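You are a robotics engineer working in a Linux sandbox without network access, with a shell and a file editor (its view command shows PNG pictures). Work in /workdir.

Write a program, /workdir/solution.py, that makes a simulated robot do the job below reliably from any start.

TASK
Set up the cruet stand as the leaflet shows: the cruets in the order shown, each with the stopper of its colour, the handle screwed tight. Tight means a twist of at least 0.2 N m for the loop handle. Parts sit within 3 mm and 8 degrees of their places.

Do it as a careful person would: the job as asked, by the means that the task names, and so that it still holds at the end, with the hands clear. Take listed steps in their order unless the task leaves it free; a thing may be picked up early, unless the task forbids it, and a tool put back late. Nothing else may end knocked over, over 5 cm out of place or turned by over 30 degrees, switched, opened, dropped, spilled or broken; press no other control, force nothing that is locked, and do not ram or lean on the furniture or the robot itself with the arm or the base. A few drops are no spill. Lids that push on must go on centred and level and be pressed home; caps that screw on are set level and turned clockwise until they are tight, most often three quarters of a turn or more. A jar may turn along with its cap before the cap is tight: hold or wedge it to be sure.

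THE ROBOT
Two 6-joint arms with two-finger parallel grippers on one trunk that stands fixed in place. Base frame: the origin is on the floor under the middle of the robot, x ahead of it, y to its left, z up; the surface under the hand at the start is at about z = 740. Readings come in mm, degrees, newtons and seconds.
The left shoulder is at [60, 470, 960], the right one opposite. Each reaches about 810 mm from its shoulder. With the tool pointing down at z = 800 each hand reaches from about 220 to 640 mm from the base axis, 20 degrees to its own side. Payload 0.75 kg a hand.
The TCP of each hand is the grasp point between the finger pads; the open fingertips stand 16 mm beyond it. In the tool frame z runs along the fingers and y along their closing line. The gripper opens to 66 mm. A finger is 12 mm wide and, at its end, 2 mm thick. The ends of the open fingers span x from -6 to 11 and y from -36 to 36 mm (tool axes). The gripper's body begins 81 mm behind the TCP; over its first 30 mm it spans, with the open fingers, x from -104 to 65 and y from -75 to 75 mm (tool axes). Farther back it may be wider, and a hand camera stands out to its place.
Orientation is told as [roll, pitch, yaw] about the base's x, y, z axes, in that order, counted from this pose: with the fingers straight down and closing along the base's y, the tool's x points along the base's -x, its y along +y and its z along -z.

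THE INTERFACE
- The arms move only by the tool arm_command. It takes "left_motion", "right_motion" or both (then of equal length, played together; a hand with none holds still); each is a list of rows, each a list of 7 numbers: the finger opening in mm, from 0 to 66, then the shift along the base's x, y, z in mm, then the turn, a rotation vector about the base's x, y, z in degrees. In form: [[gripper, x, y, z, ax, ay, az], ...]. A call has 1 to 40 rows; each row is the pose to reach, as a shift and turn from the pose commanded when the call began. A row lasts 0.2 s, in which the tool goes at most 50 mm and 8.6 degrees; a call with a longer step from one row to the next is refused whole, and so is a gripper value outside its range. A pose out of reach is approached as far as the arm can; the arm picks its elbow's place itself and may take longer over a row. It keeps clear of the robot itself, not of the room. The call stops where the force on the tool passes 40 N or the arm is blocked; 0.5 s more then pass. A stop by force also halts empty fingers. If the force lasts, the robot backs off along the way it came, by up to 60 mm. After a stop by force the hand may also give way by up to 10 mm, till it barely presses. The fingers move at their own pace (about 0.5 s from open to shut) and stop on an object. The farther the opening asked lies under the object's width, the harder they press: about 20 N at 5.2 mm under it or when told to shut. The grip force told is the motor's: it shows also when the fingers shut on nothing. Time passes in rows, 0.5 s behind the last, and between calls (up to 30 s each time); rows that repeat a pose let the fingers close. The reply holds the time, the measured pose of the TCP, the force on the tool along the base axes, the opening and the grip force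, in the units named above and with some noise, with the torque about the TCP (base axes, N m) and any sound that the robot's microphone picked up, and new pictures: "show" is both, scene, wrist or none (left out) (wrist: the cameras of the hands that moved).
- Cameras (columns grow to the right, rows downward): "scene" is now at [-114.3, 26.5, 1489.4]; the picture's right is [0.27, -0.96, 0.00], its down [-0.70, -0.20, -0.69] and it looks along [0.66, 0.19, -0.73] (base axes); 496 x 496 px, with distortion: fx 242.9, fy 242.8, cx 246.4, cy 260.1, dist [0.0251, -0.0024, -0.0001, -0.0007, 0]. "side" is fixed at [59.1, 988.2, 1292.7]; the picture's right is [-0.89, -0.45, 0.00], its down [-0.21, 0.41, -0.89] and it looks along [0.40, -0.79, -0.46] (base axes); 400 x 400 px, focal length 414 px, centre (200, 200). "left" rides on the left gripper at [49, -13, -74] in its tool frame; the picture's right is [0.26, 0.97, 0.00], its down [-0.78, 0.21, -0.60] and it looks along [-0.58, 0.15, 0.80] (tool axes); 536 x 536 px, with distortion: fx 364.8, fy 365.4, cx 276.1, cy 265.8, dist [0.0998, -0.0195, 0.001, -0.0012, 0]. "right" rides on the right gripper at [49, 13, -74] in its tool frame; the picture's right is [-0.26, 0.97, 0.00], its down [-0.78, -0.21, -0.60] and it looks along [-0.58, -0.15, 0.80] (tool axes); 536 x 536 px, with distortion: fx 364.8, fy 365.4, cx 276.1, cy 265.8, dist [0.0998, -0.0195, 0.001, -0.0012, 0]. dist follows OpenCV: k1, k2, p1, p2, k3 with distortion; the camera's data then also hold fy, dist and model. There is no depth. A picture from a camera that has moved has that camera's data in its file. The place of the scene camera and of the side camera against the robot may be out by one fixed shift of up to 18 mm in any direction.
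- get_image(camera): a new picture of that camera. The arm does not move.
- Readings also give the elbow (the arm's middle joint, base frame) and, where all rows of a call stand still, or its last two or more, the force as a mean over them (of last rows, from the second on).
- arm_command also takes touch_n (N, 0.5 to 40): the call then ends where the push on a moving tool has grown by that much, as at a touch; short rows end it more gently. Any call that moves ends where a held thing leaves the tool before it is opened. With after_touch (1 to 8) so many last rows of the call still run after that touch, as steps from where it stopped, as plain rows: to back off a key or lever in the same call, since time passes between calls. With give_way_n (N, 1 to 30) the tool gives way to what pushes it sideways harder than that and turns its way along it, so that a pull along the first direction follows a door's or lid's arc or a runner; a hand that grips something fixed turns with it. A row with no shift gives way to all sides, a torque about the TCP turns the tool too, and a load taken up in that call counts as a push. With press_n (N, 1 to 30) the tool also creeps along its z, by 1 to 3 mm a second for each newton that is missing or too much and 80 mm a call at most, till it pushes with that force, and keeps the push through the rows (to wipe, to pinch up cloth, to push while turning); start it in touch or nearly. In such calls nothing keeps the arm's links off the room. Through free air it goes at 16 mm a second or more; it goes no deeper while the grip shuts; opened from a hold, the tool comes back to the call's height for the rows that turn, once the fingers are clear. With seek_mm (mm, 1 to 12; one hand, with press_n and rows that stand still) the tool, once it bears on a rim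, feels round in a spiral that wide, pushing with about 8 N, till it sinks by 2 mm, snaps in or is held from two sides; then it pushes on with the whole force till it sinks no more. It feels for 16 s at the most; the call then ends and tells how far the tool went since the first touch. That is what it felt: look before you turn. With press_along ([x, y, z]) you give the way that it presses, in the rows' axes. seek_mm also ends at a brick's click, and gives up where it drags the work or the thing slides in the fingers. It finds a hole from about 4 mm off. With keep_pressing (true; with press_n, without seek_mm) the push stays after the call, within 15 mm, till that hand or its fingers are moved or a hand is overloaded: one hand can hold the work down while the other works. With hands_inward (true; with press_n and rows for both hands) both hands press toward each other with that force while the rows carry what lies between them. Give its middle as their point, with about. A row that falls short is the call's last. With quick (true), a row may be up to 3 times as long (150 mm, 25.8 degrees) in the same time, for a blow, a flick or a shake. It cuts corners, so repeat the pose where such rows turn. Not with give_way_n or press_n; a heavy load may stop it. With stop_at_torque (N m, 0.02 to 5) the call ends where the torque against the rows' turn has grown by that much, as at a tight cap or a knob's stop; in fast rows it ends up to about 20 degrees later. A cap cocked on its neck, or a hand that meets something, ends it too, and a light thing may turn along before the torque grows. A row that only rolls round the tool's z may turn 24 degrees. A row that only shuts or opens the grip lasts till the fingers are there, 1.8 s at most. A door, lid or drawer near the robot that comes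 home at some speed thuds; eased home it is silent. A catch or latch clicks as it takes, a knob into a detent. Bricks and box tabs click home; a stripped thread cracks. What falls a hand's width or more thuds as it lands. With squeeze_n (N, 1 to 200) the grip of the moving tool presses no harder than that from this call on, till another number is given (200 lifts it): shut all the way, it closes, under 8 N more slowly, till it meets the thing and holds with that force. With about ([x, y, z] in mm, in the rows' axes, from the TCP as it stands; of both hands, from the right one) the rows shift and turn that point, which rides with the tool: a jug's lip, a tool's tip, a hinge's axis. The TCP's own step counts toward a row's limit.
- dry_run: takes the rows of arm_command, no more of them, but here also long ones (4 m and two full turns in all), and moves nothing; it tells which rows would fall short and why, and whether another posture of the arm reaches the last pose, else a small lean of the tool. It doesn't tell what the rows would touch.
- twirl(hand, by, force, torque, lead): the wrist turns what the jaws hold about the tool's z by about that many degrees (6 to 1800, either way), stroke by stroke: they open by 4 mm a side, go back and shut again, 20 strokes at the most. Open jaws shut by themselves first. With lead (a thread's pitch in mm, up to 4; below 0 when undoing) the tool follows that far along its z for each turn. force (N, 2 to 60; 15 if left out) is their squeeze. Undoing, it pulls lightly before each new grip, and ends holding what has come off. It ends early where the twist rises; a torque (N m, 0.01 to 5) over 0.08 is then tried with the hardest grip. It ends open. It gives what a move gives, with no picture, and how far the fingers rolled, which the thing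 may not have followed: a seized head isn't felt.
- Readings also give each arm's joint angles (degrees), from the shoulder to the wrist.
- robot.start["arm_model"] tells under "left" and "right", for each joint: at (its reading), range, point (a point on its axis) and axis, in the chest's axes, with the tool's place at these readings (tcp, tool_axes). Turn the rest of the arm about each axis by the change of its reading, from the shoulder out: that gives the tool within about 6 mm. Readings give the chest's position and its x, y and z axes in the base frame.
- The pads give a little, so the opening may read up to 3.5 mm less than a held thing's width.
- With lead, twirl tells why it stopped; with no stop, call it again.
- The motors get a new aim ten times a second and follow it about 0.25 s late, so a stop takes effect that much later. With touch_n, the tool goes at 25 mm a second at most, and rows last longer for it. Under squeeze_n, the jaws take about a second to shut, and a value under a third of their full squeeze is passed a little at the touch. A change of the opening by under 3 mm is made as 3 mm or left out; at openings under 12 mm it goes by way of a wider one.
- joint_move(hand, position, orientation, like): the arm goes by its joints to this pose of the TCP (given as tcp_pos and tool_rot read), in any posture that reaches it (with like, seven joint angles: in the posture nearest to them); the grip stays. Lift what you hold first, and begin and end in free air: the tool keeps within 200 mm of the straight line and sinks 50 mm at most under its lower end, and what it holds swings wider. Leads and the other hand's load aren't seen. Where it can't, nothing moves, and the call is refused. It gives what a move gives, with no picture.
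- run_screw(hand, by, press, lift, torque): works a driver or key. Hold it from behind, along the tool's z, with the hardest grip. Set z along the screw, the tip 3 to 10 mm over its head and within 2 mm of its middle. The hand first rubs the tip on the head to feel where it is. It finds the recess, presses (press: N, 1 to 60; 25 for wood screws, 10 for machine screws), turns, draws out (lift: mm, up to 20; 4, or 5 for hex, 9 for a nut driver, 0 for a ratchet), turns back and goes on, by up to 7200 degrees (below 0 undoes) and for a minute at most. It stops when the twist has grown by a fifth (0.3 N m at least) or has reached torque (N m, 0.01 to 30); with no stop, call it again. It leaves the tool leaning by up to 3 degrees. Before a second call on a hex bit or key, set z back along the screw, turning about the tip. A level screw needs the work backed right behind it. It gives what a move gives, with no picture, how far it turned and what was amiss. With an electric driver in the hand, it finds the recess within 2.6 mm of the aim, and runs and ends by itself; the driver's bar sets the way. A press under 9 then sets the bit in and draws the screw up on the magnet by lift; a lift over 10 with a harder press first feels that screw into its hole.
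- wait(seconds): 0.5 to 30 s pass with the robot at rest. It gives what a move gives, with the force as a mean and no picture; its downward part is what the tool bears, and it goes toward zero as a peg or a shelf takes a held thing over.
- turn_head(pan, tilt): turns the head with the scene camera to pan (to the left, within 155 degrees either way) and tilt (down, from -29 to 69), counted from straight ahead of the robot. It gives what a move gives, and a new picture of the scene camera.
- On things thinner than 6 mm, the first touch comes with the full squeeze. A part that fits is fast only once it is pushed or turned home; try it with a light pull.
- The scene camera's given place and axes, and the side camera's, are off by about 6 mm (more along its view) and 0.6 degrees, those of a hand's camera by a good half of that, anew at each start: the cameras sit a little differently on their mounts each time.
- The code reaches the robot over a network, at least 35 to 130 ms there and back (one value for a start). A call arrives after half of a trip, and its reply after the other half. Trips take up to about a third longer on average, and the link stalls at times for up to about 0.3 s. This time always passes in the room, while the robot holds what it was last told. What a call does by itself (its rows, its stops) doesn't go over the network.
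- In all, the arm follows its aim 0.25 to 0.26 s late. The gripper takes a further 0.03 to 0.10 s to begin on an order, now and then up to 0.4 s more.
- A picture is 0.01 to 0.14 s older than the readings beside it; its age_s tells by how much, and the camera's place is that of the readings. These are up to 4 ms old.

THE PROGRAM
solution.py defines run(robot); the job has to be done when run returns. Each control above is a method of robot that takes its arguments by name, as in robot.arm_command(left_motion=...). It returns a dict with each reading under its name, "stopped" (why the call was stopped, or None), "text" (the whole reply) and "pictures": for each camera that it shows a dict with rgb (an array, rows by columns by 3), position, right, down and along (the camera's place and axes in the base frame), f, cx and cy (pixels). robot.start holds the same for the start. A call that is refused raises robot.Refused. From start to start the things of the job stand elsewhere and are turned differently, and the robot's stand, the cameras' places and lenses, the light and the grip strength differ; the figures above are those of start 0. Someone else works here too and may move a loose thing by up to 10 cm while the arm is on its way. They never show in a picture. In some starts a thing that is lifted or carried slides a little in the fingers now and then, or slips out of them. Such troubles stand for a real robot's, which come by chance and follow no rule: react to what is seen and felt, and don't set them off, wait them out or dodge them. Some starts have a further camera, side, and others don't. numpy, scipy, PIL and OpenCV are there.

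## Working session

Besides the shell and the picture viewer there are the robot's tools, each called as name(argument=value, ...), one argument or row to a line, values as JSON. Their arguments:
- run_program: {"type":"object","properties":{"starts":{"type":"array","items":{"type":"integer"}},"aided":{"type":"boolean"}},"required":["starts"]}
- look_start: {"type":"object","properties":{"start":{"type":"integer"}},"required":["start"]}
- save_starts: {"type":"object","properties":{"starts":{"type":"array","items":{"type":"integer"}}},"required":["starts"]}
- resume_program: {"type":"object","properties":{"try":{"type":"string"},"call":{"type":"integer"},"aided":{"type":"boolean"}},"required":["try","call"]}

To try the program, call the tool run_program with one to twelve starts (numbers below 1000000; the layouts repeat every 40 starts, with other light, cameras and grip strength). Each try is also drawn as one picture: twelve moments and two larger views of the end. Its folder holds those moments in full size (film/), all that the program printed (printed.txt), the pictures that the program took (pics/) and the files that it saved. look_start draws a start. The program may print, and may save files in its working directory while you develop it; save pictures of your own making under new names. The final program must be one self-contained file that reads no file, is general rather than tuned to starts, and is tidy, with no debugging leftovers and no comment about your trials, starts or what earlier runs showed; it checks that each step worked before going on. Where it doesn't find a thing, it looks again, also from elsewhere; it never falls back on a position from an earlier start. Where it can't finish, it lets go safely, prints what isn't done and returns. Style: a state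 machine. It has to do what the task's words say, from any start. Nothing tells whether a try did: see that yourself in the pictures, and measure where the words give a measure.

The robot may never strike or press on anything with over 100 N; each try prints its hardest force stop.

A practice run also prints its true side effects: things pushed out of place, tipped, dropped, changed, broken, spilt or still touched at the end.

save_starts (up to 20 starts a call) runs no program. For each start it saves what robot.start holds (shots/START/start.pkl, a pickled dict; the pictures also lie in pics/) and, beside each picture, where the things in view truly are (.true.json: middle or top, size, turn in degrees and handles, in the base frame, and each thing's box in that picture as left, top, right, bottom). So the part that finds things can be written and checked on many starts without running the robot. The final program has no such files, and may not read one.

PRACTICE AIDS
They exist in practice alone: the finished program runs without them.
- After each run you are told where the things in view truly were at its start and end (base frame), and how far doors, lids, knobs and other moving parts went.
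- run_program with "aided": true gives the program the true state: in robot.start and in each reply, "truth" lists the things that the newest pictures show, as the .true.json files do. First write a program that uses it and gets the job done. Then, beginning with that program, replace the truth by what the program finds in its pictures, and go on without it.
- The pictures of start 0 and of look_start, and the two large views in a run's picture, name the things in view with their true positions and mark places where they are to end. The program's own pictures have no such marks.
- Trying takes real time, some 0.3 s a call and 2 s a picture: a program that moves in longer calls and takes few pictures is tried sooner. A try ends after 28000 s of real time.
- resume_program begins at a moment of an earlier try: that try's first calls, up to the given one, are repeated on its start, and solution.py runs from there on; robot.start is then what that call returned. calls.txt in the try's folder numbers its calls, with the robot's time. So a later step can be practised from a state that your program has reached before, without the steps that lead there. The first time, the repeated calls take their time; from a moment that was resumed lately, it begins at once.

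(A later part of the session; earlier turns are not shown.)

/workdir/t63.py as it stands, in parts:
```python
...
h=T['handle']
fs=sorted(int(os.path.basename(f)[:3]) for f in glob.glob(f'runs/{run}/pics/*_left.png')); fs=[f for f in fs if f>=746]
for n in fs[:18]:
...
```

run_program(
  starts=[683,686,689,691,694,696,699,702,705,708,711,718],
  aided=false,
)

```text
start 683: the program ran to its end; ended at 897 s after 498 calls; force stops 0; side effects: none; picture: runs/046_start683/film.png
truly, at the start (base frame, mm): cruet stand middle [509.0, 10.0, 778.0], turned 84.0 degrees; ring frame middle [495.0, 201.0, 751.0], turned 141.0 degrees; pink cruet middle [567.0, -271.0, 785.0], turned -89.0 degrees; pink stopper middle [355.0, -41.0, 759.0], turned -75.0 degrees; green cruet middle [566.0, -150.0, 785.0], turned 41.0 degrees; green stopper middle [498.0, -266.0, 759.0], turned -26.0 degrees; yellow cruet middle [553.0, -365.0, 785.0], turned -33.0 degrees; yellow stopper middle [288.0, -326.0, 759.0], turned 53.0 degrees; blue cruet middle [443.0, -334.0, 785.0], turned 13.0 degrees; blue stopper middle [289.0, -278.0, 759.0], turned 116.0 degrees; loop handle middle [345.0, 255.0, 749.0], turned 163.0 degrees; drilled stopper block middle [345.0, -225.0, 752.0], turned -90.0 degrees; large tree tier middle [450.0, -540.0, 770.0], turned -79.0 degrees; candelabra leaflet middle [726.0, -199.0, 873.0], turned 90.0 degrees; cruet leaflet middle [724.0, 229.0, 873.0], turned -90.0 degrees
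truly, at the end (base frame, mm): cruet stand middle [384.0, 79.0, 778.0], turned 87.0 degrees; ring frame middle [384.0, 79.0, 793.0], turned -2.0 degrees; pink cruet middle [351.0, 112.0, 801.0], turned 23.0 degrees; pink stopper middle [352.0, 112.0, 851.0], turned -136.0 degrees; green cruet middle [350.0, 47.0, 801.0], turned 56.0 degrees; green stopper middle [350.0, 47.0, 851.0], turned -56.0 degrees; yellow cruet middle [417.0, 45.0, 801.0], turned 104.0 degrees; yellow stopper middle [417.0, 45.0, 851.0], turned -68.0 degrees; blue cruet middle [418.0, 112.0, 801.0], turned 145.0 degrees; blue stopper middle [418.0, 112.0, 851.0], turned -109.0 degrees; loop handle middle [384.0, 79.0, 855.0], turned 179.0 degrees; large tree tier middle [450.0, -540.0, 770.0], turned -79.0 degrees; drilled stopper block middle [345.0, -225.0, 752.0], turned -90.0 degrees; medium tree tier middle [360.0, -700.0, 769.0], turned -79.0 degrees; pointed tree top middle [510.0, -700.0, 771.0], turned -79.0 degrees; tree leaflet middle [723.0, -631.0, 873.0], turned -90.0 degrees
Setback: the pink cruet did not go home
The handle took a twist of 0.39 N m.
The cruet stand is set up.

start 686: the program ran to its end; ended at 1134 s after 608 calls; force stops 0; side effects: none; picture: runs/046_start686/film.png
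truly, at the start (base frame, mm): cruet stand middle [416.0, 114.0, 778.0], turned -92.0 degrees; ring frame middle [408.0, 378.0, 751.0], turned -78.0 degrees; pink cruet middle [546.0, -180.0, 785.0], turned 58.0 degrees; pink stopper middle [266.0, -42.0, 759.0], turned 104.0 degrees; green cruet middle [550.0, 140.0, 785.0], turned -32.0 degrees; green stopper middle [487.0, -291.0, 759.0], turned 64.0 degrees; yellow cruet middle [294.0, -159.0, 785.0], turned 70.0 degrees; yellow stopper middle [300.0, 16.0, 759.0], turned -79.0 degrees; blue cruet middle [300.0, 118.0, 785.0], turned -78.0 degrees; blue stopper middle [349.0, -25.0, 750.0], turned 2.0 degrees; loop handle middle [535.0, -28.0, 749.0], turned -118.0 degrees; drilled stopper block middle [364.0, -152.0, 752.0], turned -88.0 degrees; candelabra leaflet middle [726.0, -99.0, 873.0], turned 90.0 degrees; large tree tier middle [450.0, -440.0, 770.0], turned -79.0 degrees; cruet leaflet middle [719.0, 335.0, 873.0], turned -90.0 degrees
truly, at the end (base frame, mm): cruet stand middle [416.0, 114.0, 778.0], turned -92.0 degrees; ring frame middle [415.0, 114.0, 793.0], turned 87.0 degrees; pink cruet middle [385.0, 149.0, 801.0], turned 72.0 degrees; pink stopper middle [385.0, 148.0, 851.0], turned 134.0 degrees; green cruet middle [380.0, 84.0, 801.0], turned -35.0 degrees; green stopper middle [381.0, 84.0, 851.0], turned -176.0 degrees; yellow cruet middle [446.0, 79.0, 801.0], turned 51.0 degrees; yellow stopper middle [446.0, 80.0, 851.0], turned -92.0 degrees; blue cruet middle [450.0, 145.0, 801.0], turned -30.0 degrees; blue stopper middle [450.0, 145.0, 851.0], turned 152.0 degrees; loop handle middle [416.0, 114.0, 855.0], turned -176.0 degrees; large tree tier middle [450.0, -440.0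, 770.0], turned -79.0 degrees; medium tree tier middle [360.0, -600.0, 769.0], turned -79.0 degrees; pointed tree top middle [510.0, -600.0, 771.0], turned -79.0 degrees; drilled stopper block middle [364.0, -152.0, 752.0], turned -88.0 degrees; tree leaflet middle [723.0, -531.0, 873.0], turned -90.0 degrees
The handle took a twist of 0.45 N m.
The cruet stand is set up.

start 689: the program ran to its end; ended at 1126 s after 640 calls; force stops 0; side effects: none; picture: runs/046_start689/film.png
truly, at the start (base frame, mm): cruet stand middle [508.0, 29.0, 778.0], turned -89.0 degrees; ring frame middle [528.0, 262.0, 751.0], turned 117.0 degrees; pink cruet middle [368.0, -26.0, 785.0], turned 136.0 degrees; pink stopper middle [456.0, -351.0, 759.0], turned -19.0 degrees; green cruet middle [493.0, -244.0, 785.0], turned 82.0 degrees; green stopper middle [457.0, -172.0, 759.0], turned -180.0 degrees; yellow cruet middle [478.0, -108.0, 785.0], turned 124.0 degrees; yellow stopper middle [361.0, 75.0, 759.0], turned 98.0 degrees; blue cruet middle [550.0, -156.0, 785.0], turned -35.0 degrees; blue stopper middle [513.0, -361.0, 759.0], turned 163.0 degrees; loop handle middle [388.0, 181.0, 749.0], turned -172.0 degrees; drilled stopper block middle [395.0, -175.0, 752.0], turned -90.0 degrees; large tree tier middle [500.0, -490.0, 770.0], turned -79.0 degrees; candelabra leaflet middle [776.0, -149.0, 873.0], turned 90.0 degrees
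truly, at the end (base frame, mm): cruet stand middle [511.0, 193.0, 778.0], turned -89.0 degrees; ring frame middle [511.0, 193.0, 793.0], turned 1.0 degrees; pink cruet middle [478.0, 226.0, 801.0], turned -152.0 degrees; pink stopper middle [478.0, 226.0, 851.0], turned 85.0 degrees; green cruet middle [478.0, 161.0, 801.0], turned 124.0 degrees; green stopper middle [478.0, 160.0, 851.0], turned -105.0 degrees; yellow cruet middle [544.0, 161.0, 801.0], turned -162.0 degrees; yellow stopper middle [544.0, 161.0, 851.0], turned 172.0 degrees; blue cruet middle [543.0, 227.0, 801.0], turned 39.0 degrees; blue stopper middle [543.0, 227.0, 851.0], turned 178.0 degrees; loop handle middle [511.0, 193.0, 855.0], turned -163.0 degrees; large tree tier middle [500.0, -490.0, 770.0], turned -79.0 degrees; medium tree tier middle [410.0, -650.0, 769.0], turned -79.0 degrees; drilled stopper block middle [395.0, -175.0, 752.0], turned -90.0 degrees; pointed tree top middle [560.0, -650.0, 771.0], turned -79.0 degrees
The handle took a twist of 0.38 N m.
The cruet stand is set up.

start 691: the program ran to its end; ended at 849 s after 485 calls; force stops 0; side effects: none; picture: runs/046_start691/film.png
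truly, at the start (base frame, mm): cruet stand middle [370.0, 137.0, 778.0], turned -90.0 degrees; ring frame middle [470.0, 363.0, 751.0], turned -3.0 degrees; pink cruet middle [573.0, 3.0, 785.0], turned -68.0 degrees; pink stopper middle [476.0, 47.0, 759.0], turned 11.0 degrees; green cruet middle [535.0, -116.0, 785.0], turned 66.0 degrees; green stopper middle [430.0, -260.0, 759.0], turned -115.0 degrees; yellow cruet middle [458.0, -182.0, 785.0], turned -38.0 degrees; yellow stopper middle [356.0, -237.0, 759.0], turned -22.0 degrees; blue cruet middle [449.0, -116.0, 785.0], turned 103.0 degrees; blue stopper middle [289.0, -52.0, 759.0], turned 110.0 degrees; loop handle middle [523.0, 159.0, 749.0], turned 174.0 degrees; drilled stopper block middle [345.0, -75.0, 752.0], turned -90.0 degrees; large tree tier middle [450.0, -390.0, 770.0], turned -79.0 degrees; cruet leaflet middle [724.0, 379.0, 873.0], turned -90.0 degrees; candelabra leaflet middle [726.0, -49.0, 873.0], turned 90.0 degrees
truly, at the end (base frame, mm): cruet stand middle [370.0, 137.0, 778.0], turned -91.0 degrees; ring frame middle [370.0, 137.0, 793.0], turned -91.0 degrees; pink cruet middle [338.0, 170.0, 801.0], turned -3.0 degrees; pink stopper middle [338.0, 170.0, 851.0], turned 73.0 degrees; green cruet middle [337.0, 105.0, 801.0], turned 116.0 degrees; green stopper middle [337.0, 105.0, 851.0], turned -11.0 degrees; yellow cruet middle [403.0, 104.0, 801.0], turned 107.0 degrees; yellow stopper middle [402.0, 105.0, 851.0], turned 113.0 degrees; blue cruet middle [404.0, 170.0, 801.0], turned 59.0 degrees; blue stopper middle [404.0, 170.0, 851.0], turned 18.0 degrees; loop handle middle [370.0, 137.0, 855.0], turned 166.0 degrees; large tree tier middle [450.0, -390.0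, 770.0], turned -79.0 degrees; medium tree tier middle [360.0, -550.0, 769.0], turned -79.0 degrees; pointed tree top middle [510.0, -550.0, 771.0], turned -79.0 degrees; cruet leaflet middle [724.0, 379.0, 873.0], turned -90.0 degrees; tree leaflet middle [724.0, -481.0, 873.0], turned -90.0 degrees
The handle took a twist of 0.40 N m.
The cruet stand is set up.

start 694: the program ran to its end; ended at 965 s after 509 calls; force stops 0; side effects: none; picture: runs/046_start694/film.png
truly, at the start (base frame, mm): cruet stand middle [414.0, 161.0, 778.0], turned 134.0 degrees; ring frame middle [529.0, 388.0, 751.0], turned 113.0 degrees; pink cruet middle [273.0, -7.0, 785.0], turned 63.0 degrees; pink stopper middle [518.0, -155.0, 759.0], turned 74.0 degrees; green cruet middle [578.0, -31.0, 785.0], turned 148.0 degrees; green stopper middle [451.0, -155.0, 759.0], turned -68.0 degrees; yellow cruet middle [540.0, -218.0, 785.0], turned -145.0 degrees; yellow stopper middle [503.0, 17.0, 759.0], turned 110.0 degrees; blue cruet middle [581.0, -143.0, 785.0], turned 90.0 degrees; blue stopper middle [586.0, 139.0, 759.0], turned -95.0 degrees; loop handle middle [398.0, 405.0, 749.0], turned -170.0 degrees; medium tree tier middle [360.0, -550.0, 769.0], turned -79.0 degrees; pointed tree top middle [510.0, -550.0, 771.0], turned -79.0 degrees; large tree tier middle [450.0, -390.0, 770.0], turned -79.0 degrees; cruet leaflet middle [724.0, 379.0, 873.0], turned -90.0 degrees; tree leaflet middle [724.0, -481.0, 873.0], turned -90.0 degrees
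truly, at the end (base frame, mm): cruet stand middle [415.0, 161.0, 778.0], turned 134.0 degrees; ring frame middle [415.0, 161.0, 793.0], turned 45.0 degrees; pink cruet middle [415.0, 207.0, 801.0], turned 75.0 degrees; pink stopper middle [415.0, 207.0, 851.0], turned 178.0 degrees; green cruet middle [368.0, 160.0, 801.0], turned -132.0 degrees; green stopper middle [368.0, 160.0, 851.0], turned -128.0 degrees; yellow cruet middle [415.0, 114.0, 801.0], turned -69.0 degrees; yellow stopper middle [416.0, 114.0, 851.0], turned 36.0 degrees; blue cruet middle [461.0, 160.0, 801.0], turned 152.0 degrees; blue stopper middle [461.0, 161.0, 851.0], turned -138.0 degrees; loop handle middle [415.0, 161.0, 855.0], turned -153.0 degrees; large tree tier middle [450.0, -390.0, 770.0], turned -79.0 degrees; medium tree tier middle [360.0, -550.0, 769.0], turned -79.0 degrees; pointed tree top middle [510.0, -550.0, 771.0], turned -79.0 degrees; tree leaflet middle [724.0, -481.0, 873.0], turned -90.0 degrees; cruet leaflet middle [724.0, 379.0, 873.0], turned -90.0 degrees
The handle took a twist of 0.46 N m.
The cruet stand is set up.

start 696: the program ran to its end; ended at 1315 s after 753 calls; force stops 0; side effects: none; picture: runs/046_start696/film.png
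truly, at the start (base frame, mm): cruet stand middle [499.0, 70.0, 778.0], turned 30.0 degrees; ring frame middle [338.0, 310.0, 751.0], turned -119.0 degrees; pink cruet middle [579.0, -115.0, 785.0], turned 125.0 degrees; pink stopper middle [273.0, -71.0, 759.0], turned -59.0 degrees; green cruet middle [540.0, 258.0, 785.0], turned -19.0 degrees; green stopper middle [343.0, 7.0, 759.0], turned 0.0 degrees; yellow cruet middle [544.0, -247.0, 785.0], turned -52.0 degrees; yellow stopper middle [457.0, -230.0, 759.0], turned 14.0 degrees; blue cruet middle [489.0, -167.0, 785.0], turned 128.0 degrees; blue stopper middle [412.0, -97.0, 759.0], turned 111.0 degrees; loop handle middle [297.0, 128.0, 749.0], turned -19.0 degrees; drilled stopper block middle [345.0, -125.0, 752.0], turned -90.0 degrees; large tree tier middle [450.0, -440.0, 770.0], turned -79.0 degrees; candelabra leaflet middle [726.0, -99.0, 873.0], turned 90.0 degrees
truly, at the end (base frame, mm): cruet stand middle [430.0, 125.0, 778.0], turned 24.0 degrees; ring frame middle [430.0, 125.0, 793.0], turned -155.0 degrees; pink cruet middle [386.0, 142.0, 801.0], turned 169.0 degrees; pink stopper middle [387.0, 141.0, 851.0], turned 1.0 degrees; green cruet middle [413.0, 82.0, 801.0], turned -38.0 degrees; green stopper middle [414.0, 82.0, 851.0], turned 44.0 degrees; yellow cruet middle [474.0, 110.0, 801.0], turned -97.0 degrees; yellow stopper middle [473.0, 110.0, 851.0], turned -60.0 degrees; blue cruet middle [446.0, 168.0, 801.0], turned 69.0 degrees; blue stopper middle [447.0, 168.0, 851.0], turned -48.0 degrees; loop handle middle [430.0, 125.0, 855.0], turned -170.0 degrees; large tree tier middle [450.0, -440.0, 770.0], turned -79.0 degrees; medium tree tier middle [360.0, -600.0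, 769.0], turned -79.0 degrees; pointed tree top middle [510.0, -600.0, 771.0], turned -79.0 degrees; drilled stopper block middle [345.0, -125.0, 752.0], turned -90.0 degrees; tree leaflet middle [723.0, -531.0, 873.0], turned -90.0 degrees
Setback: the left arm was stopped: stopped in row 4 (left hand): the held thing left the tool; the commanded pose is now the measured one
The handle took a twist of 0.39 N m.
The cruet stand is set up.

start 699: the program ran to its end; ended at 924 s after 491 calls; force stops 0; side effects: none; picture: runs/046_start699/film.png
truly, at the start (base frame, mm): cruet stand middle [509.0, 243.0, 778.0], turned 36.0 degrees; ring frame middle [490.0, 466.0, 751.0], turned 157.0 degrees; pink cruet middle [445.0, -111.0, 785.0], turned 5.0 degrees; pink stopper middle [375.0, 312.0, 759.0], turned -1.0 degrees; green cruet middle [508.0, 17.0, 785.0], turned 164.0 degrees; green stopper middle [396.0, -179.0, 759.0], turned -24.0 degrees; yellow cruet middle [546.0, 91.0, 785.0], turned 108.0 degrees; yellow stopper middle [349.0, -205.0, 759.0], turned -75.0 degrees; blue cruet middle [448.0, -25.0, 785.0], turned -84.0 degrees; blue stopper middle [345.0, 240.0, 759.0], turned -89.0 degrees; loop handle middle [343.0, 151.0, 749.0], turned 51.0 degrees; drilled stopper block middle [345.0, -25.0, 752.0], turned -90.0 degrees; large tree tier middle [450.0, -340.0, 770.0], turned -79.0 degrees; candelabra leaflet middle [726.0, 1.0, 873.0], turned 90.0 degrees
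truly, at the end (base frame, mm): cruet stand middle [509.0, 243.0, 778.0], turned 36.0 degrees; ring frame middle [509.0, 243.0, 793.0], turned 124.0 degrees; pink cruet middle [462.0, 252.0, 801.0], turned 96.0 degrees; pink stopper middle [462.0, 252.0, 851.0], turned 104.0 degrees; green cruet middle [499.0, 197.0, 801.0], turned -122.0 degrees; green stopper middle [499.0, 197.0, 851.0], turned 80.0 degrees; yellow cruet middle [554.0, 234.0, 801.0], turned 143.0 degrees; yellow stopper middle [554.0, 234.0, 851.0], turned 15.0 degrees; blue cruet middle [517.0, 288.0, 801.0], turned -96.0 degrees; blue stopper middle [517.0, 289.0, 851.0], turned 45.0 degrees; loop handle middle [509.0, 243.0, 855.0], turned -174.0 degrees; medium tree tier middle [360.0, -500.0, 769.0], turned -79.0 degrees; large tree tier middle [450.0, -340.0, 770.0], turned -79.0 degrees; pointed tree top middle [510.0, -500.0, 771.0], turned -79.0 degrees; tree leaflet middle [724.0, -431.0, 873.0], turned -90.0 degrees; cruet leaflet middle [724.0, 429.0, 873.0], turned -90.0 degrees
The handle took a twist of 0.44 N m.
The cruet stand is set up.

start 702: the program ran to its end; ended at 986 s after 561 calls; force stops 0; side effects: none; picture: runs/046_start702/film.png
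truly, at the start (base frame, mm): cruet stand middle [337.0, 134.0, 778.0], turned -1.0 degrees; ring frame middle [493.0, 305.0, 751.0], turned 97.0 degrees; pink cruet middle [432.0, -76.0, 785.0], turned 60.0 degrees; pink stopper middle [439.0, -171.0, 759.0], turned -18.0 degrees; green cruet middle [481.0, -268.0, 785.0], turned 102.0 degrees; green stopper middle [489.0, 52.0, 759.0], turned 133.0 degrees; yellow cruet middle [340.0, -299.0, 785.0], turned 84.0 degrees; yellow stopper middle [513.0, 102.0, 759.0], turned 90.0 degrees; blue cruet middle [500.0, -205.0, 785.0], turned -68.0 degrees; blue stopper middle [400.0, 18.0, 759.0], turned -132.0 degrees; loop handle middle [327.0, 261.0, 749.0], turned -87.0 degrees; drilled stopper block middle [345.0, -125.0, 752.0], turned -90.0 degrees; large tree tier middle [450.0, -440.0, 770.0], turned -79.0 degrees
truly, at the end (base frame, mm): cruet stand middle [337.0, 134.0, 778.0], turned -1.0 degrees; ring frame middle [337.0, 134.0, 793.0], turned -3.0 degrees; pink cruet middle [305.0, 169.0, 801.0], turned 132.0 degrees; pink stopper middle [305.0, 169.0, 851.0], turned 87.0 degrees; green cruet middle [302.0, 102.0, 801.0], turned -92.0 degrees; green stopper middle [302.0, 102.0, 851.0], turned 134.0 degrees; yellow cruet middle [368.0, 99.0, 801.0], turned 54.0 degrees; yellow stopper middle [368.0, 98.0, 851.0], turned 45.0 degrees; blue cruet middle [371.0, 165.0, 801.0], turned 65.0 degrees; blue stopper middle [371.0, 164.0, 851.0], turned -165.0 degrees; loop handle middle [337.0, 134.0, 855.0], turned 164.0 degrees; large tree tier middle [450.0, -440.0, 770.0], turned -79.0 degrees; medium tree tier middle [360.0, -600.0, 769.0], turned -79.0 degrees; pointed tree top middle [510.0, -600.0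, 771.0], turned -79.0 degrees; tree leaflet middle [723.0, -531.0, 873.0], turned -90.0 degrees; cruet leaflet middle [724.0, 329.0, 873.0], turned -90.0 degrees
Setback: the right arm was stopped: stopped in row 4 (right hand): the held thing left the tool; the commanded pose is now the measured one
The handle took a twist of 0.43 N m.
The cruet stand is set up.

start 705: the program ran to its end; ended at 987 s after 552 calls; force stops 0; side effects: none; picture: runs/046_start705/film.png
truly, at the start (base frame, mm): cruet stand middle [484.0, 71.0, 778.0], turned -83.0 degrees; ring frame middle [531.0, 233.0, 751.0], turned -7.0 degrees; pink cruet middle [464.0, -329.0, 785.0], turned 68.0 degrees; pink stopper middle [456.0, -238.0, 759.0], turned 47.0 degrees; green cruet middle [512.0, -90.0, 785.0], turned -115.0 degrees; green stopper middle [559.0, -362.0, 759.0], turned -11.0 degrees; yellow cruet middle [323.0, -143.0, 785.0], turned -83.0 degrees; yellow stopper middle [401.0, -359.0, 759.0], turned -36.0 degrees; blue cruet middle [358.0, -37.0, 785.0], turned -167.0 degrees; blue stopper middle [560.0, -248.0, 759.0], turned -139.0 degrees; loop handle middle [331.0, 250.0, 748.0], turned -104.0 degrees; drilled stopper block middle [395.0, -175.0, 752.0], turned -90.0 degrees
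truly, at the end (base frame, mm): cruet stand middle [417.0, 99.0, 778.0], turned -82.0 degrees; ring frame middle [417.0, 100.0, 793.0], turned 9.0 degrees; pink cruet middle [379.0, 126.0, 801.0], turned 67.0 degrees; pink stopper middle [379.0, 127.0, 851.0], turned -14.0 degrees; green cruet middle [390.0, 62.0, 801.0], turned -41.0 degrees; green stopper middle [389.0, 62.0, 851.0], turned 79.0 degrees; yellow cruet middle [455.0, 72.0, 801.0], turned -102.0 degrees; yellow stopper middle [454.0, 72.0, 851.0], turned 84.0 degrees; blue cruet middle [445.0, 137.0, 801.0], turned -109.0 degrees; blue stopper middle [445.0, 137.0, 851.0], turned -154.0 degrees; loop handle middle [417.0, 99.0, 855.0], turned 124.0 degrees; large tree tier middle [500.0, -490.0, 770.0], turned -79.0 degrees; medium tree tier middle [410.0, -650.0, 769.0], turned -79.0 degrees; drilled stopper block middle [395.0, -175.0, 752.0], turned -90.0 degrees; pointed tree top middle [560.0, -650.0, 771.0], turned -79.0 degrees
Setback: the yellow stopper did not go home
The handle took a twist of 0.37 N m.
The cruet stand is set up.

start 708: the program ran to its end; ended at 975 s after 506 calls; force stops 0; side effects: none; picture: runs/046_start708/film.png
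truly, at the start (base frame, mm): cruet stand middle [493.0, 135.0, 778.0], turned -94.0 degrees; ring frame middle [355.0, 345.0, 751.0], turned -74.0 degrees; pink cruet middle [276.0, -225.0, 785.0], turned 158.0 degrees; pink stopper middle [444.0, -131.0, 759.0], turned 140.0 degrees; green cruet middle [346.0, 97.0, 785.0], turned 56.0 degrees; green stopper middle [434.0, -294.0, 759.0], turned -32.0 degrees; yellow cruet middle [532.0, -28.0, 785.0], turned -105.0 degrees; yellow stopper middle [376.0, -304.0, 759.0], turned 89.0 degrees; blue cruet middle [513.0, -206.0, 785.0], turned -110.0 degrees; blue stopper middle [376.0, 22.0, 759.0], turned -172.0 degrees; loop handle middle [305.0, 194.0, 749.0], turned -59.0 degrees; drilled stopper block middle [345.0, -125.0, 752.0], turned -90.0 degrees; large tree tier middle [450.0, -440.0, 770.0], turned -79.0 degrees; candelabra leaflet middle [726.0, -99.0, 873.0], turned 90.0 degrees
truly, at the end (base frame, mm): cruet stand middle [493.0, 136.0, 778.0], turned -94.0 degrees; ring frame middle [493.0, 136.0, 793.0], turned 173.0 degrees; pink cruet middle [464.0, 172.0, 801.0], turned 158.0 degrees; pink stopper middle [464.0, 172.0, 851.0], turned 80.0 degrees; green cruet middle [455.0, 108.0, 801.0], turned 69.0 degrees; green stopper middle [455.0, 108.0, 851.0], turned 132.0 degrees; yellow cruet middle [521.0, 99.0, 801.0], turned -162.0 degrees; yellow stopper middle [521.0, 99.0, 851.0], turned 60.0 degrees; blue cruet middle [529.0, 165.0, 801.0], turned -1.0 degrees; blue stopper middle [529.0, 165.0, 851.0], turned -110.0 degrees; loop handle middle [493.0, 136.0, 855.0], turned -2.0 degrees; large tree tier middle [450.0, -440.0, 770.0], turned -79.0 degrees; medium tree tier middle [360.0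, -600.0, 769.0], turned -79.0 degrees; pointed tree top middle [510.0, -600.0, 771.0], turned -79.0 degrees; tree leaflet middle [723.0, -531.0, 873.0], turned -90.0 degrees; cruet leaflet middle [724.0, 329.0, 873.0], turned -90.0 degrees
The handle took a twist of 0.35 N m.
The cruet stand is set up.

start 711: the program ran to its end; ended at 1105 s after 631 calls; force stops 0; side effects: none; picture: runs/046_start711/film.png
truly, at the start (base frame, mm): cruet stand middle [537.0, 191.0, 778.0], turned -101.0 degrees; ring frame middle [544.0, 427.0, 751.0], turned -37.0 degrees; pink cruet middle [416.0, -232.0, 785.0], turned -102.0 degrees; pink stopper middle [365.0, -245.0, 759.0], turned 176.0 degrees; green cruet middle [506.0, 13.0, 785.0], turned -21.0 degrees; green stopper middle [452.0, 25.0, 759.0], turned 176.0 degrees; yellow cruet middle [569.0, -58.0, 785.0], turned 112.0 degrees; yellow stopper middle [373.0, 60.0, 759.0], turned -170.0 degrees; blue cruet middle [498.0, -54.0, 785.0], turned -41.0 degrees; blue stopper middle [641.0, -107.0, 759.0], turned 165.0 degrees; loop handle middle [377.0, 172.0, 749.0], turned -157.0 degrees; drilled stopper block middle [395.0, -75.0, 752.0], turned -90.0 degrees; large tree tier middle [500.0, -390.0, 770.0], turned -79.0 degrees
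truly, at the end (base frame, mm): cruet stand middle [501.0, 213.0, 778.0], turned -101.0 degrees; ring frame middle [501.0, 213.0, 793.0], turned 166.0 degrees; pink cruet middle [477.0, 252.0, 801.0], turned 79.0 degrees; pink stopper middle [477.0, 252.0, 851.0], turned -18.0 degrees; green cruet middle [461.0, 188.0, 801.0], turned 35.0 degrees; green stopper middle [462.0, 188.0, 851.0], turned 131.0 degrees; yellow cruet middle [525.0, 173.0, 801.0], turned 52.0 degrees; yellow stopper middle [525.0, 173.0, 851.0], turned -95.0 degrees; blue cruet middle [541.0, 237.0, 801.0], turned -75.0 degrees; blue stopper middle [541.0, 237.0, 851.0], turned -149.0 degrees; loop handle middle [501.0, 213.0, 855.0], turned 19.0 degrees; medium tree tier middle [410.0, -550.0, 769.0], turned -79.0 degrees; large tree tier middle [500.0, -390.0, 770.0], turned -79.0 degrees; pointed tree top middle [560.0, -550.0, 771.0], turned -79.0 degrees; cruet leaflet middle [764.0, 382.0, 873.0], turned -88.0 degrees
Setback: the pink stopper did not go home
The handle took a twist of 0.38 N m.
The cruet stand is set up.

start 718: the program ran to its end; ended at 1124 s after 618 calls; force stops 0; side effects: none; picture: runs/046_start718/film.png
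truly, at the start (base frame, mm): cruet stand middle [507.0, 87.0, 778.0], turned -85.0 degrees; ring frame middle [487.0, 402.0, 751.0], turned -60.0 degrees; pink cruet middle [552.0, -169.0, 785.0], turned -134.0 degrees; pink stopper middle [523.0, -104.0, 759.0], turned 172.0 degrees; green cruet middle [344.0, 20.0, 785.0], turned 87.0 degrees; green stopper middle [287.0, -217.0, 759.0], turned -107.0 degrees; yellow cruet middle [574.0, -275.0, 785.0], turned 120.0 degrees; yellow stopper middle [400.0, -60.0, 759.0], turned 37.0 degrees; blue cruet middle [374.0, -282.0, 785.0], turned 62.0 degrees; blue stopper middle [342.0, 93.0, 759.0], turned 90.0 degrees; loop handle middle [342.0, 194.0, 749.0], turned -93.0 degrees; drilled stopper block middle [345.0, -125.0, 752.0], turned -90.0 degrees; large tree tier middle [450.0, -440.0, 770.0], turned -79.0 degrees
truly, at the end (base frame, mm): cruet stand middle [497.0, 162.0, 778.0], turned -89.0 degrees; ring frame middle [497.0, 162.0, 793.0], turned -89.0 degrees; pink cruet middle [464.0, 194.0, 801.0], turned -51.0 degrees; pink stopper middle [463.0, 194.0, 851.0], turned 130.0 degrees; green cruet middle [465.0, 128.0, 801.0], turned 105.0 degrees; green stopper middle [465.0, 128.0, 851.0], turned -17.0 degrees; yellow cruet middle [531.0, 129.0, 801.0], turned 143.0 degrees; yellow stopper middle [531.0, 129.0, 851.0], turned 68.0 degrees; blue cruet middle [529.0, 195.0, 801.0], turned 46.0 degrees; blue stopper middle [529.0, 195.0, 851.0], turned -180.0 degrees; loop handle middle [497.0, 162.0, 855.0], turned 179.0 degrees; large tree tier middle [450.0, -440.0, 770.0], turned -79.0 degrees; medium tree tier middle [360.0, -600.0, 769.0], turned -79.0 degrees; pointed tree top middle [510.0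, -600.0, 771.0], turned -79.0 degrees; tree leaflet middle [723.0, -531.0, 873.0], turned -90.0 degrees; cruet leaflet middle [731.0, 334.0, 873.0], turned -91.0 degrees
The handle took a twist of 0.42 N m.
The cruet stand is set up.
```

```bash
cd /workdir && cat > end.py <<'EOF'
import glob,os,cv2,numpy as np,sys
ts=[]
for d in sorted(glob.glob('runs/%s_*'%sys.argv[1])):
    fs=sorted(glob.glob(d+'/pics/*.png'),key=lambda f:int(os.path.basename(f).split('_')[0]))
    im=cv2.resize(cv2.imread(fs[-1]),(380,380),interpolation=cv2.INTER_AREA); cv2.putText(im,d.split('start')[1],(4,18),0,.6,(0,255,255),2); ts.append(im)
cv2.imwrite('v/end.jpg',np.vstack([np.hstack(ts[i:i+4]) for i in range(0,12,4)]))
EOF
python3 end.py 046; cmp solution.py runs/046_start718/solution.py && echo same
for s in 696 702; do echo $s; ls runs/046_start$s/pics/*.png | xargs -n1 basename | sort -n | tr '\n' ' ' | sed 's/_left.png/L/g; s/_right.png/R/g'; echo; grep -n joint_move runs/046_start$s/calls.txt | cut -d: -f2 | cut -d' ' -f1 | tr '\n' ' '; echo; done
```

```text
same
696
000L 000R 000_scene.png 000_side.png 006L 008L 011L 013L 016L 018R 021R 023R 026R 029R 032L 034L 040L 046L 052L 056L 058L 063L 065L 070L 072L 076L 078L 084L 091L 096L 098L 106L 112L 116L 118L 125L 140L 145L 147L 162L 167L 172R 174R 179R 182R 187R 189R 197R 202R 206R 208R 211R 215R 219R 227R 231L 234L 238L 241L 245L 248L 261L 267L 271R 273R 277R 280R 284R 293R 297L 299L 315L 319L 324L 326L 342L 348L 351L 353L 360L 365L 369L 371L 380L 386L 389L 391L 394L 396L 398L 400L 403L 405R 407R 409R 411R 413R 415L 417L 420L 422L 424L 427R 429R 431R 433R 435R 438R 440R 448R 452R 456R 465R 469L 471L 474L 488L 492L 494L 506L 512L 515L 517L 520L 525L 529L 531L 544L 549L 553R 555R 563R 574R 578R 580R 592R 597R 601L 603L 607L 610L 617L 620L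 622L 624L 626L 628L 630R 632R 634R 636R 638R 640L 642L 646L 661L 665L 675L 680L 682L 685L 689L 693L 701L 704L 706L 711L 717L 721L 723L 736L 741L 753L 762L 774L 782L 788L 793L 802L 807L 810L 812L 
1 2 35 37 84 86 131 133 135 166 188 221 223 225 248 249 299 301 335 337 411 412 455 457 491 493 539 558 559 612 613 639 640 675 677 737 740 742 
702
000L 000R 000_scene.png 000_side.png 006L 008L 011L 013L 016L 018R 021R 023R 026R 028R 031L 033L 037L 040L 044L 046L 052L 056L 061L 063L 079L 085L 089L 091L 095L 108L 113L 116L 129L 135L 140R 142R 145R 149R 154R 156R 173R 179R 182R 185R 189R 201R 205L 207L 209L 211L 213L 216R 218R 220R 222R 224R 227R 229R 232R 235R 240R 242R 250R 256R 259R 261R 270R 275R 280R 289R 294L 296L 306L 309L 314L 316L 329L 335L 338L 340L 344L 347L 352L 354L 360L 366L 369L 371L 374L 377L 382L 384L 396L 402L 405L 407L 410L 413L 417L 420L 428L 433L 437R 440R 446R 449R 453R 455R 465R 470R 474L 476L 479L 487L 491L 501L 504L 507L 510L 514L 518L 526L 530L 532L 537L 540L 544L 546L 556L 560L 565L 571L 576L 581L 587L 594L 602L 607L 611L 613L 
1 2 63 65 106 108 145 147 166 167 213 215 217 246 248 289 291 318 320 352 354 382 384 417 419 446 447 472 473 504 545 548 550 
```

View /workdir/v/end.jpg

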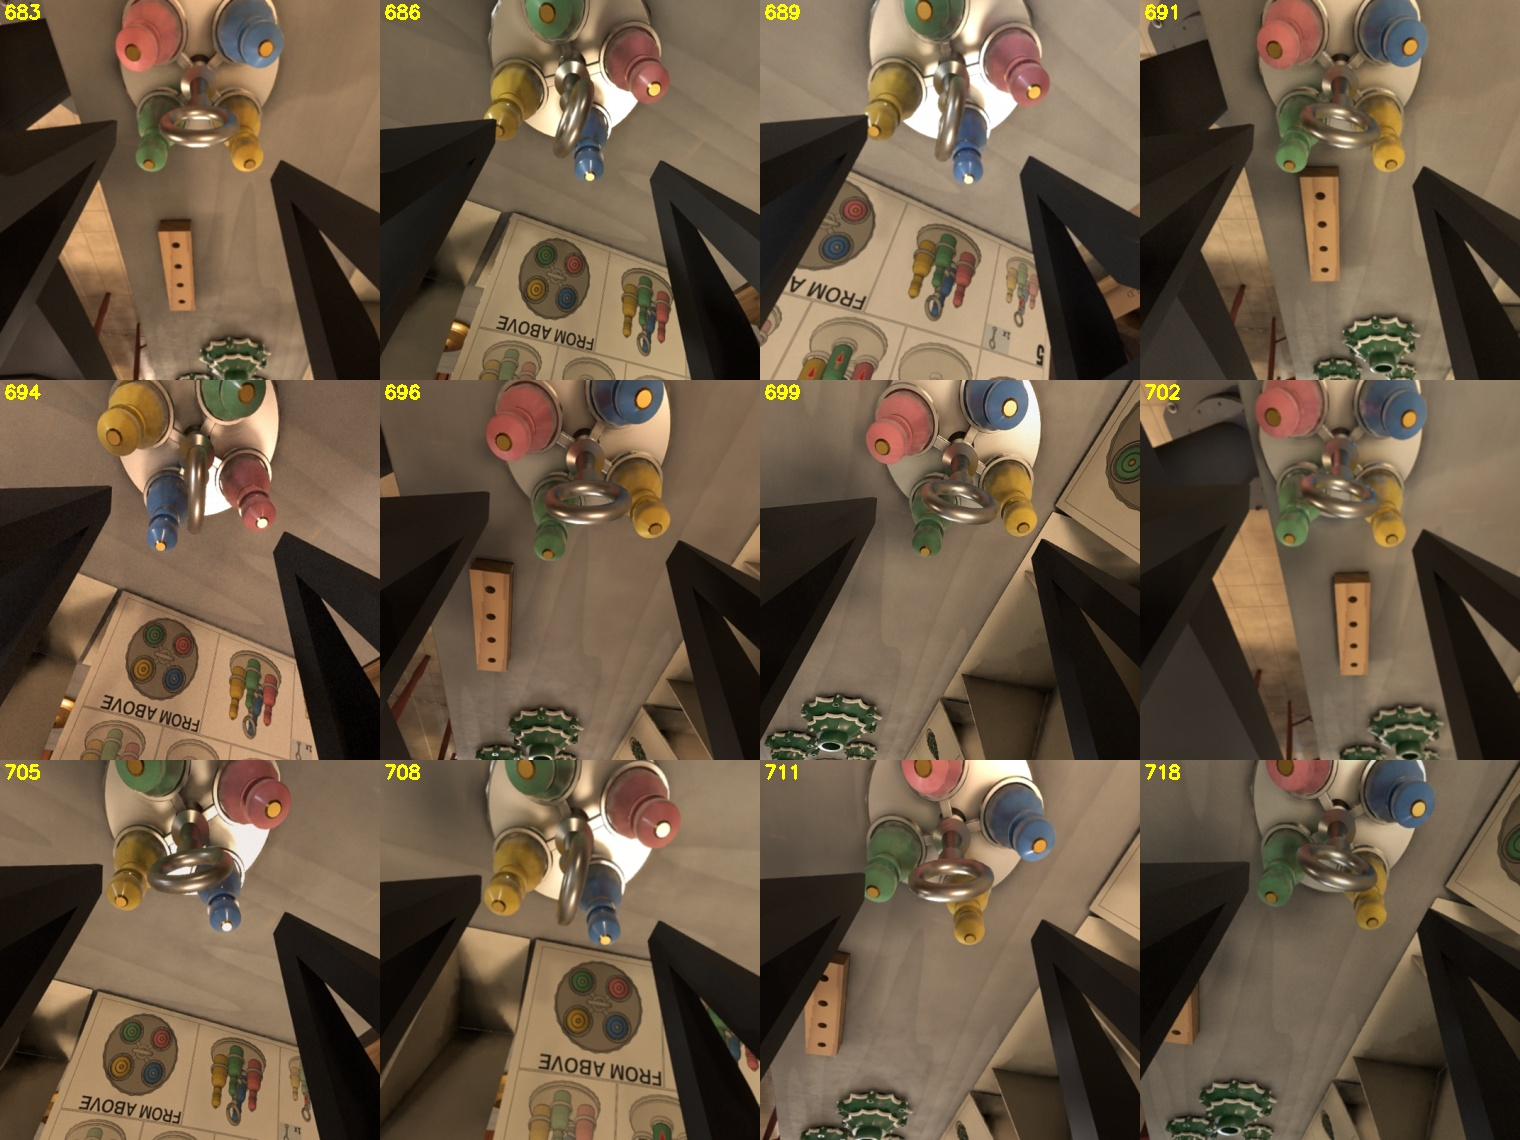

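View /workdir/runs/046_start696/film.png

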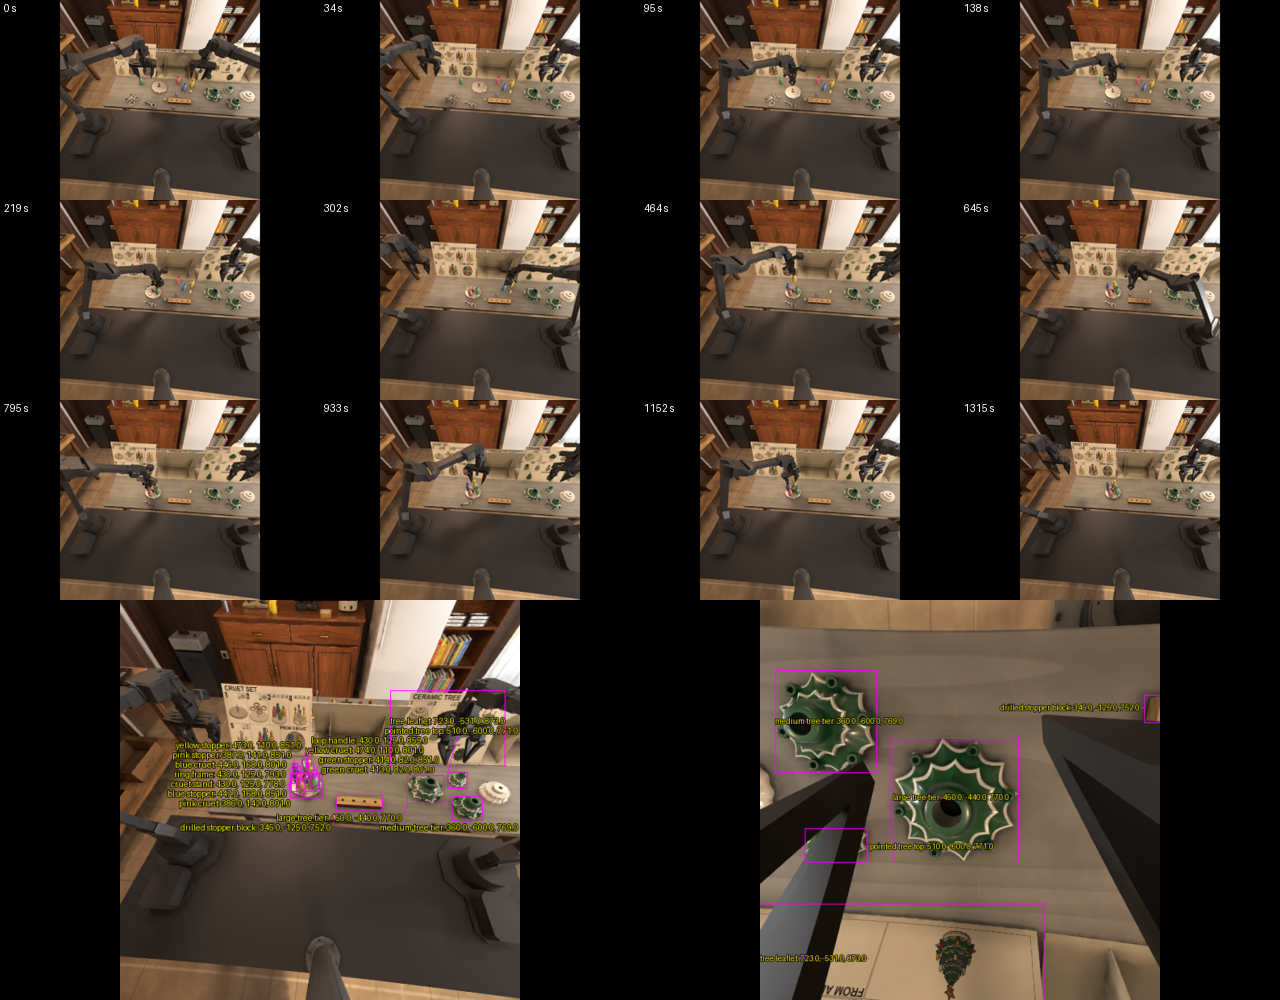

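```bash
cd /workdir && python3 - <<'EOF'
import cv2,numpy as np
rows=[]
for s,ns in ((696,['603_left','607_left','610_left','617_left','640_left','646_left']),(702,['182_right','185_right','189_right','201_right','227_right','232_right'])):
    r=[]
    for n in ns:
        im=cv2.resize(cv2.imread(f'runs/046_start{s}/pics/{n}.png'),(260,260),interpolation=cv2.INTER_AREA); cv2.putText(im,f'{s} {n}',(4,16),0,.5,(0,255,255),1); r.append(im)
    rows.append(np.hstack(r))
cv2.imwrite('v/a.jpg',np.vstack(rows))
EOF
```

```text
(no output)
```

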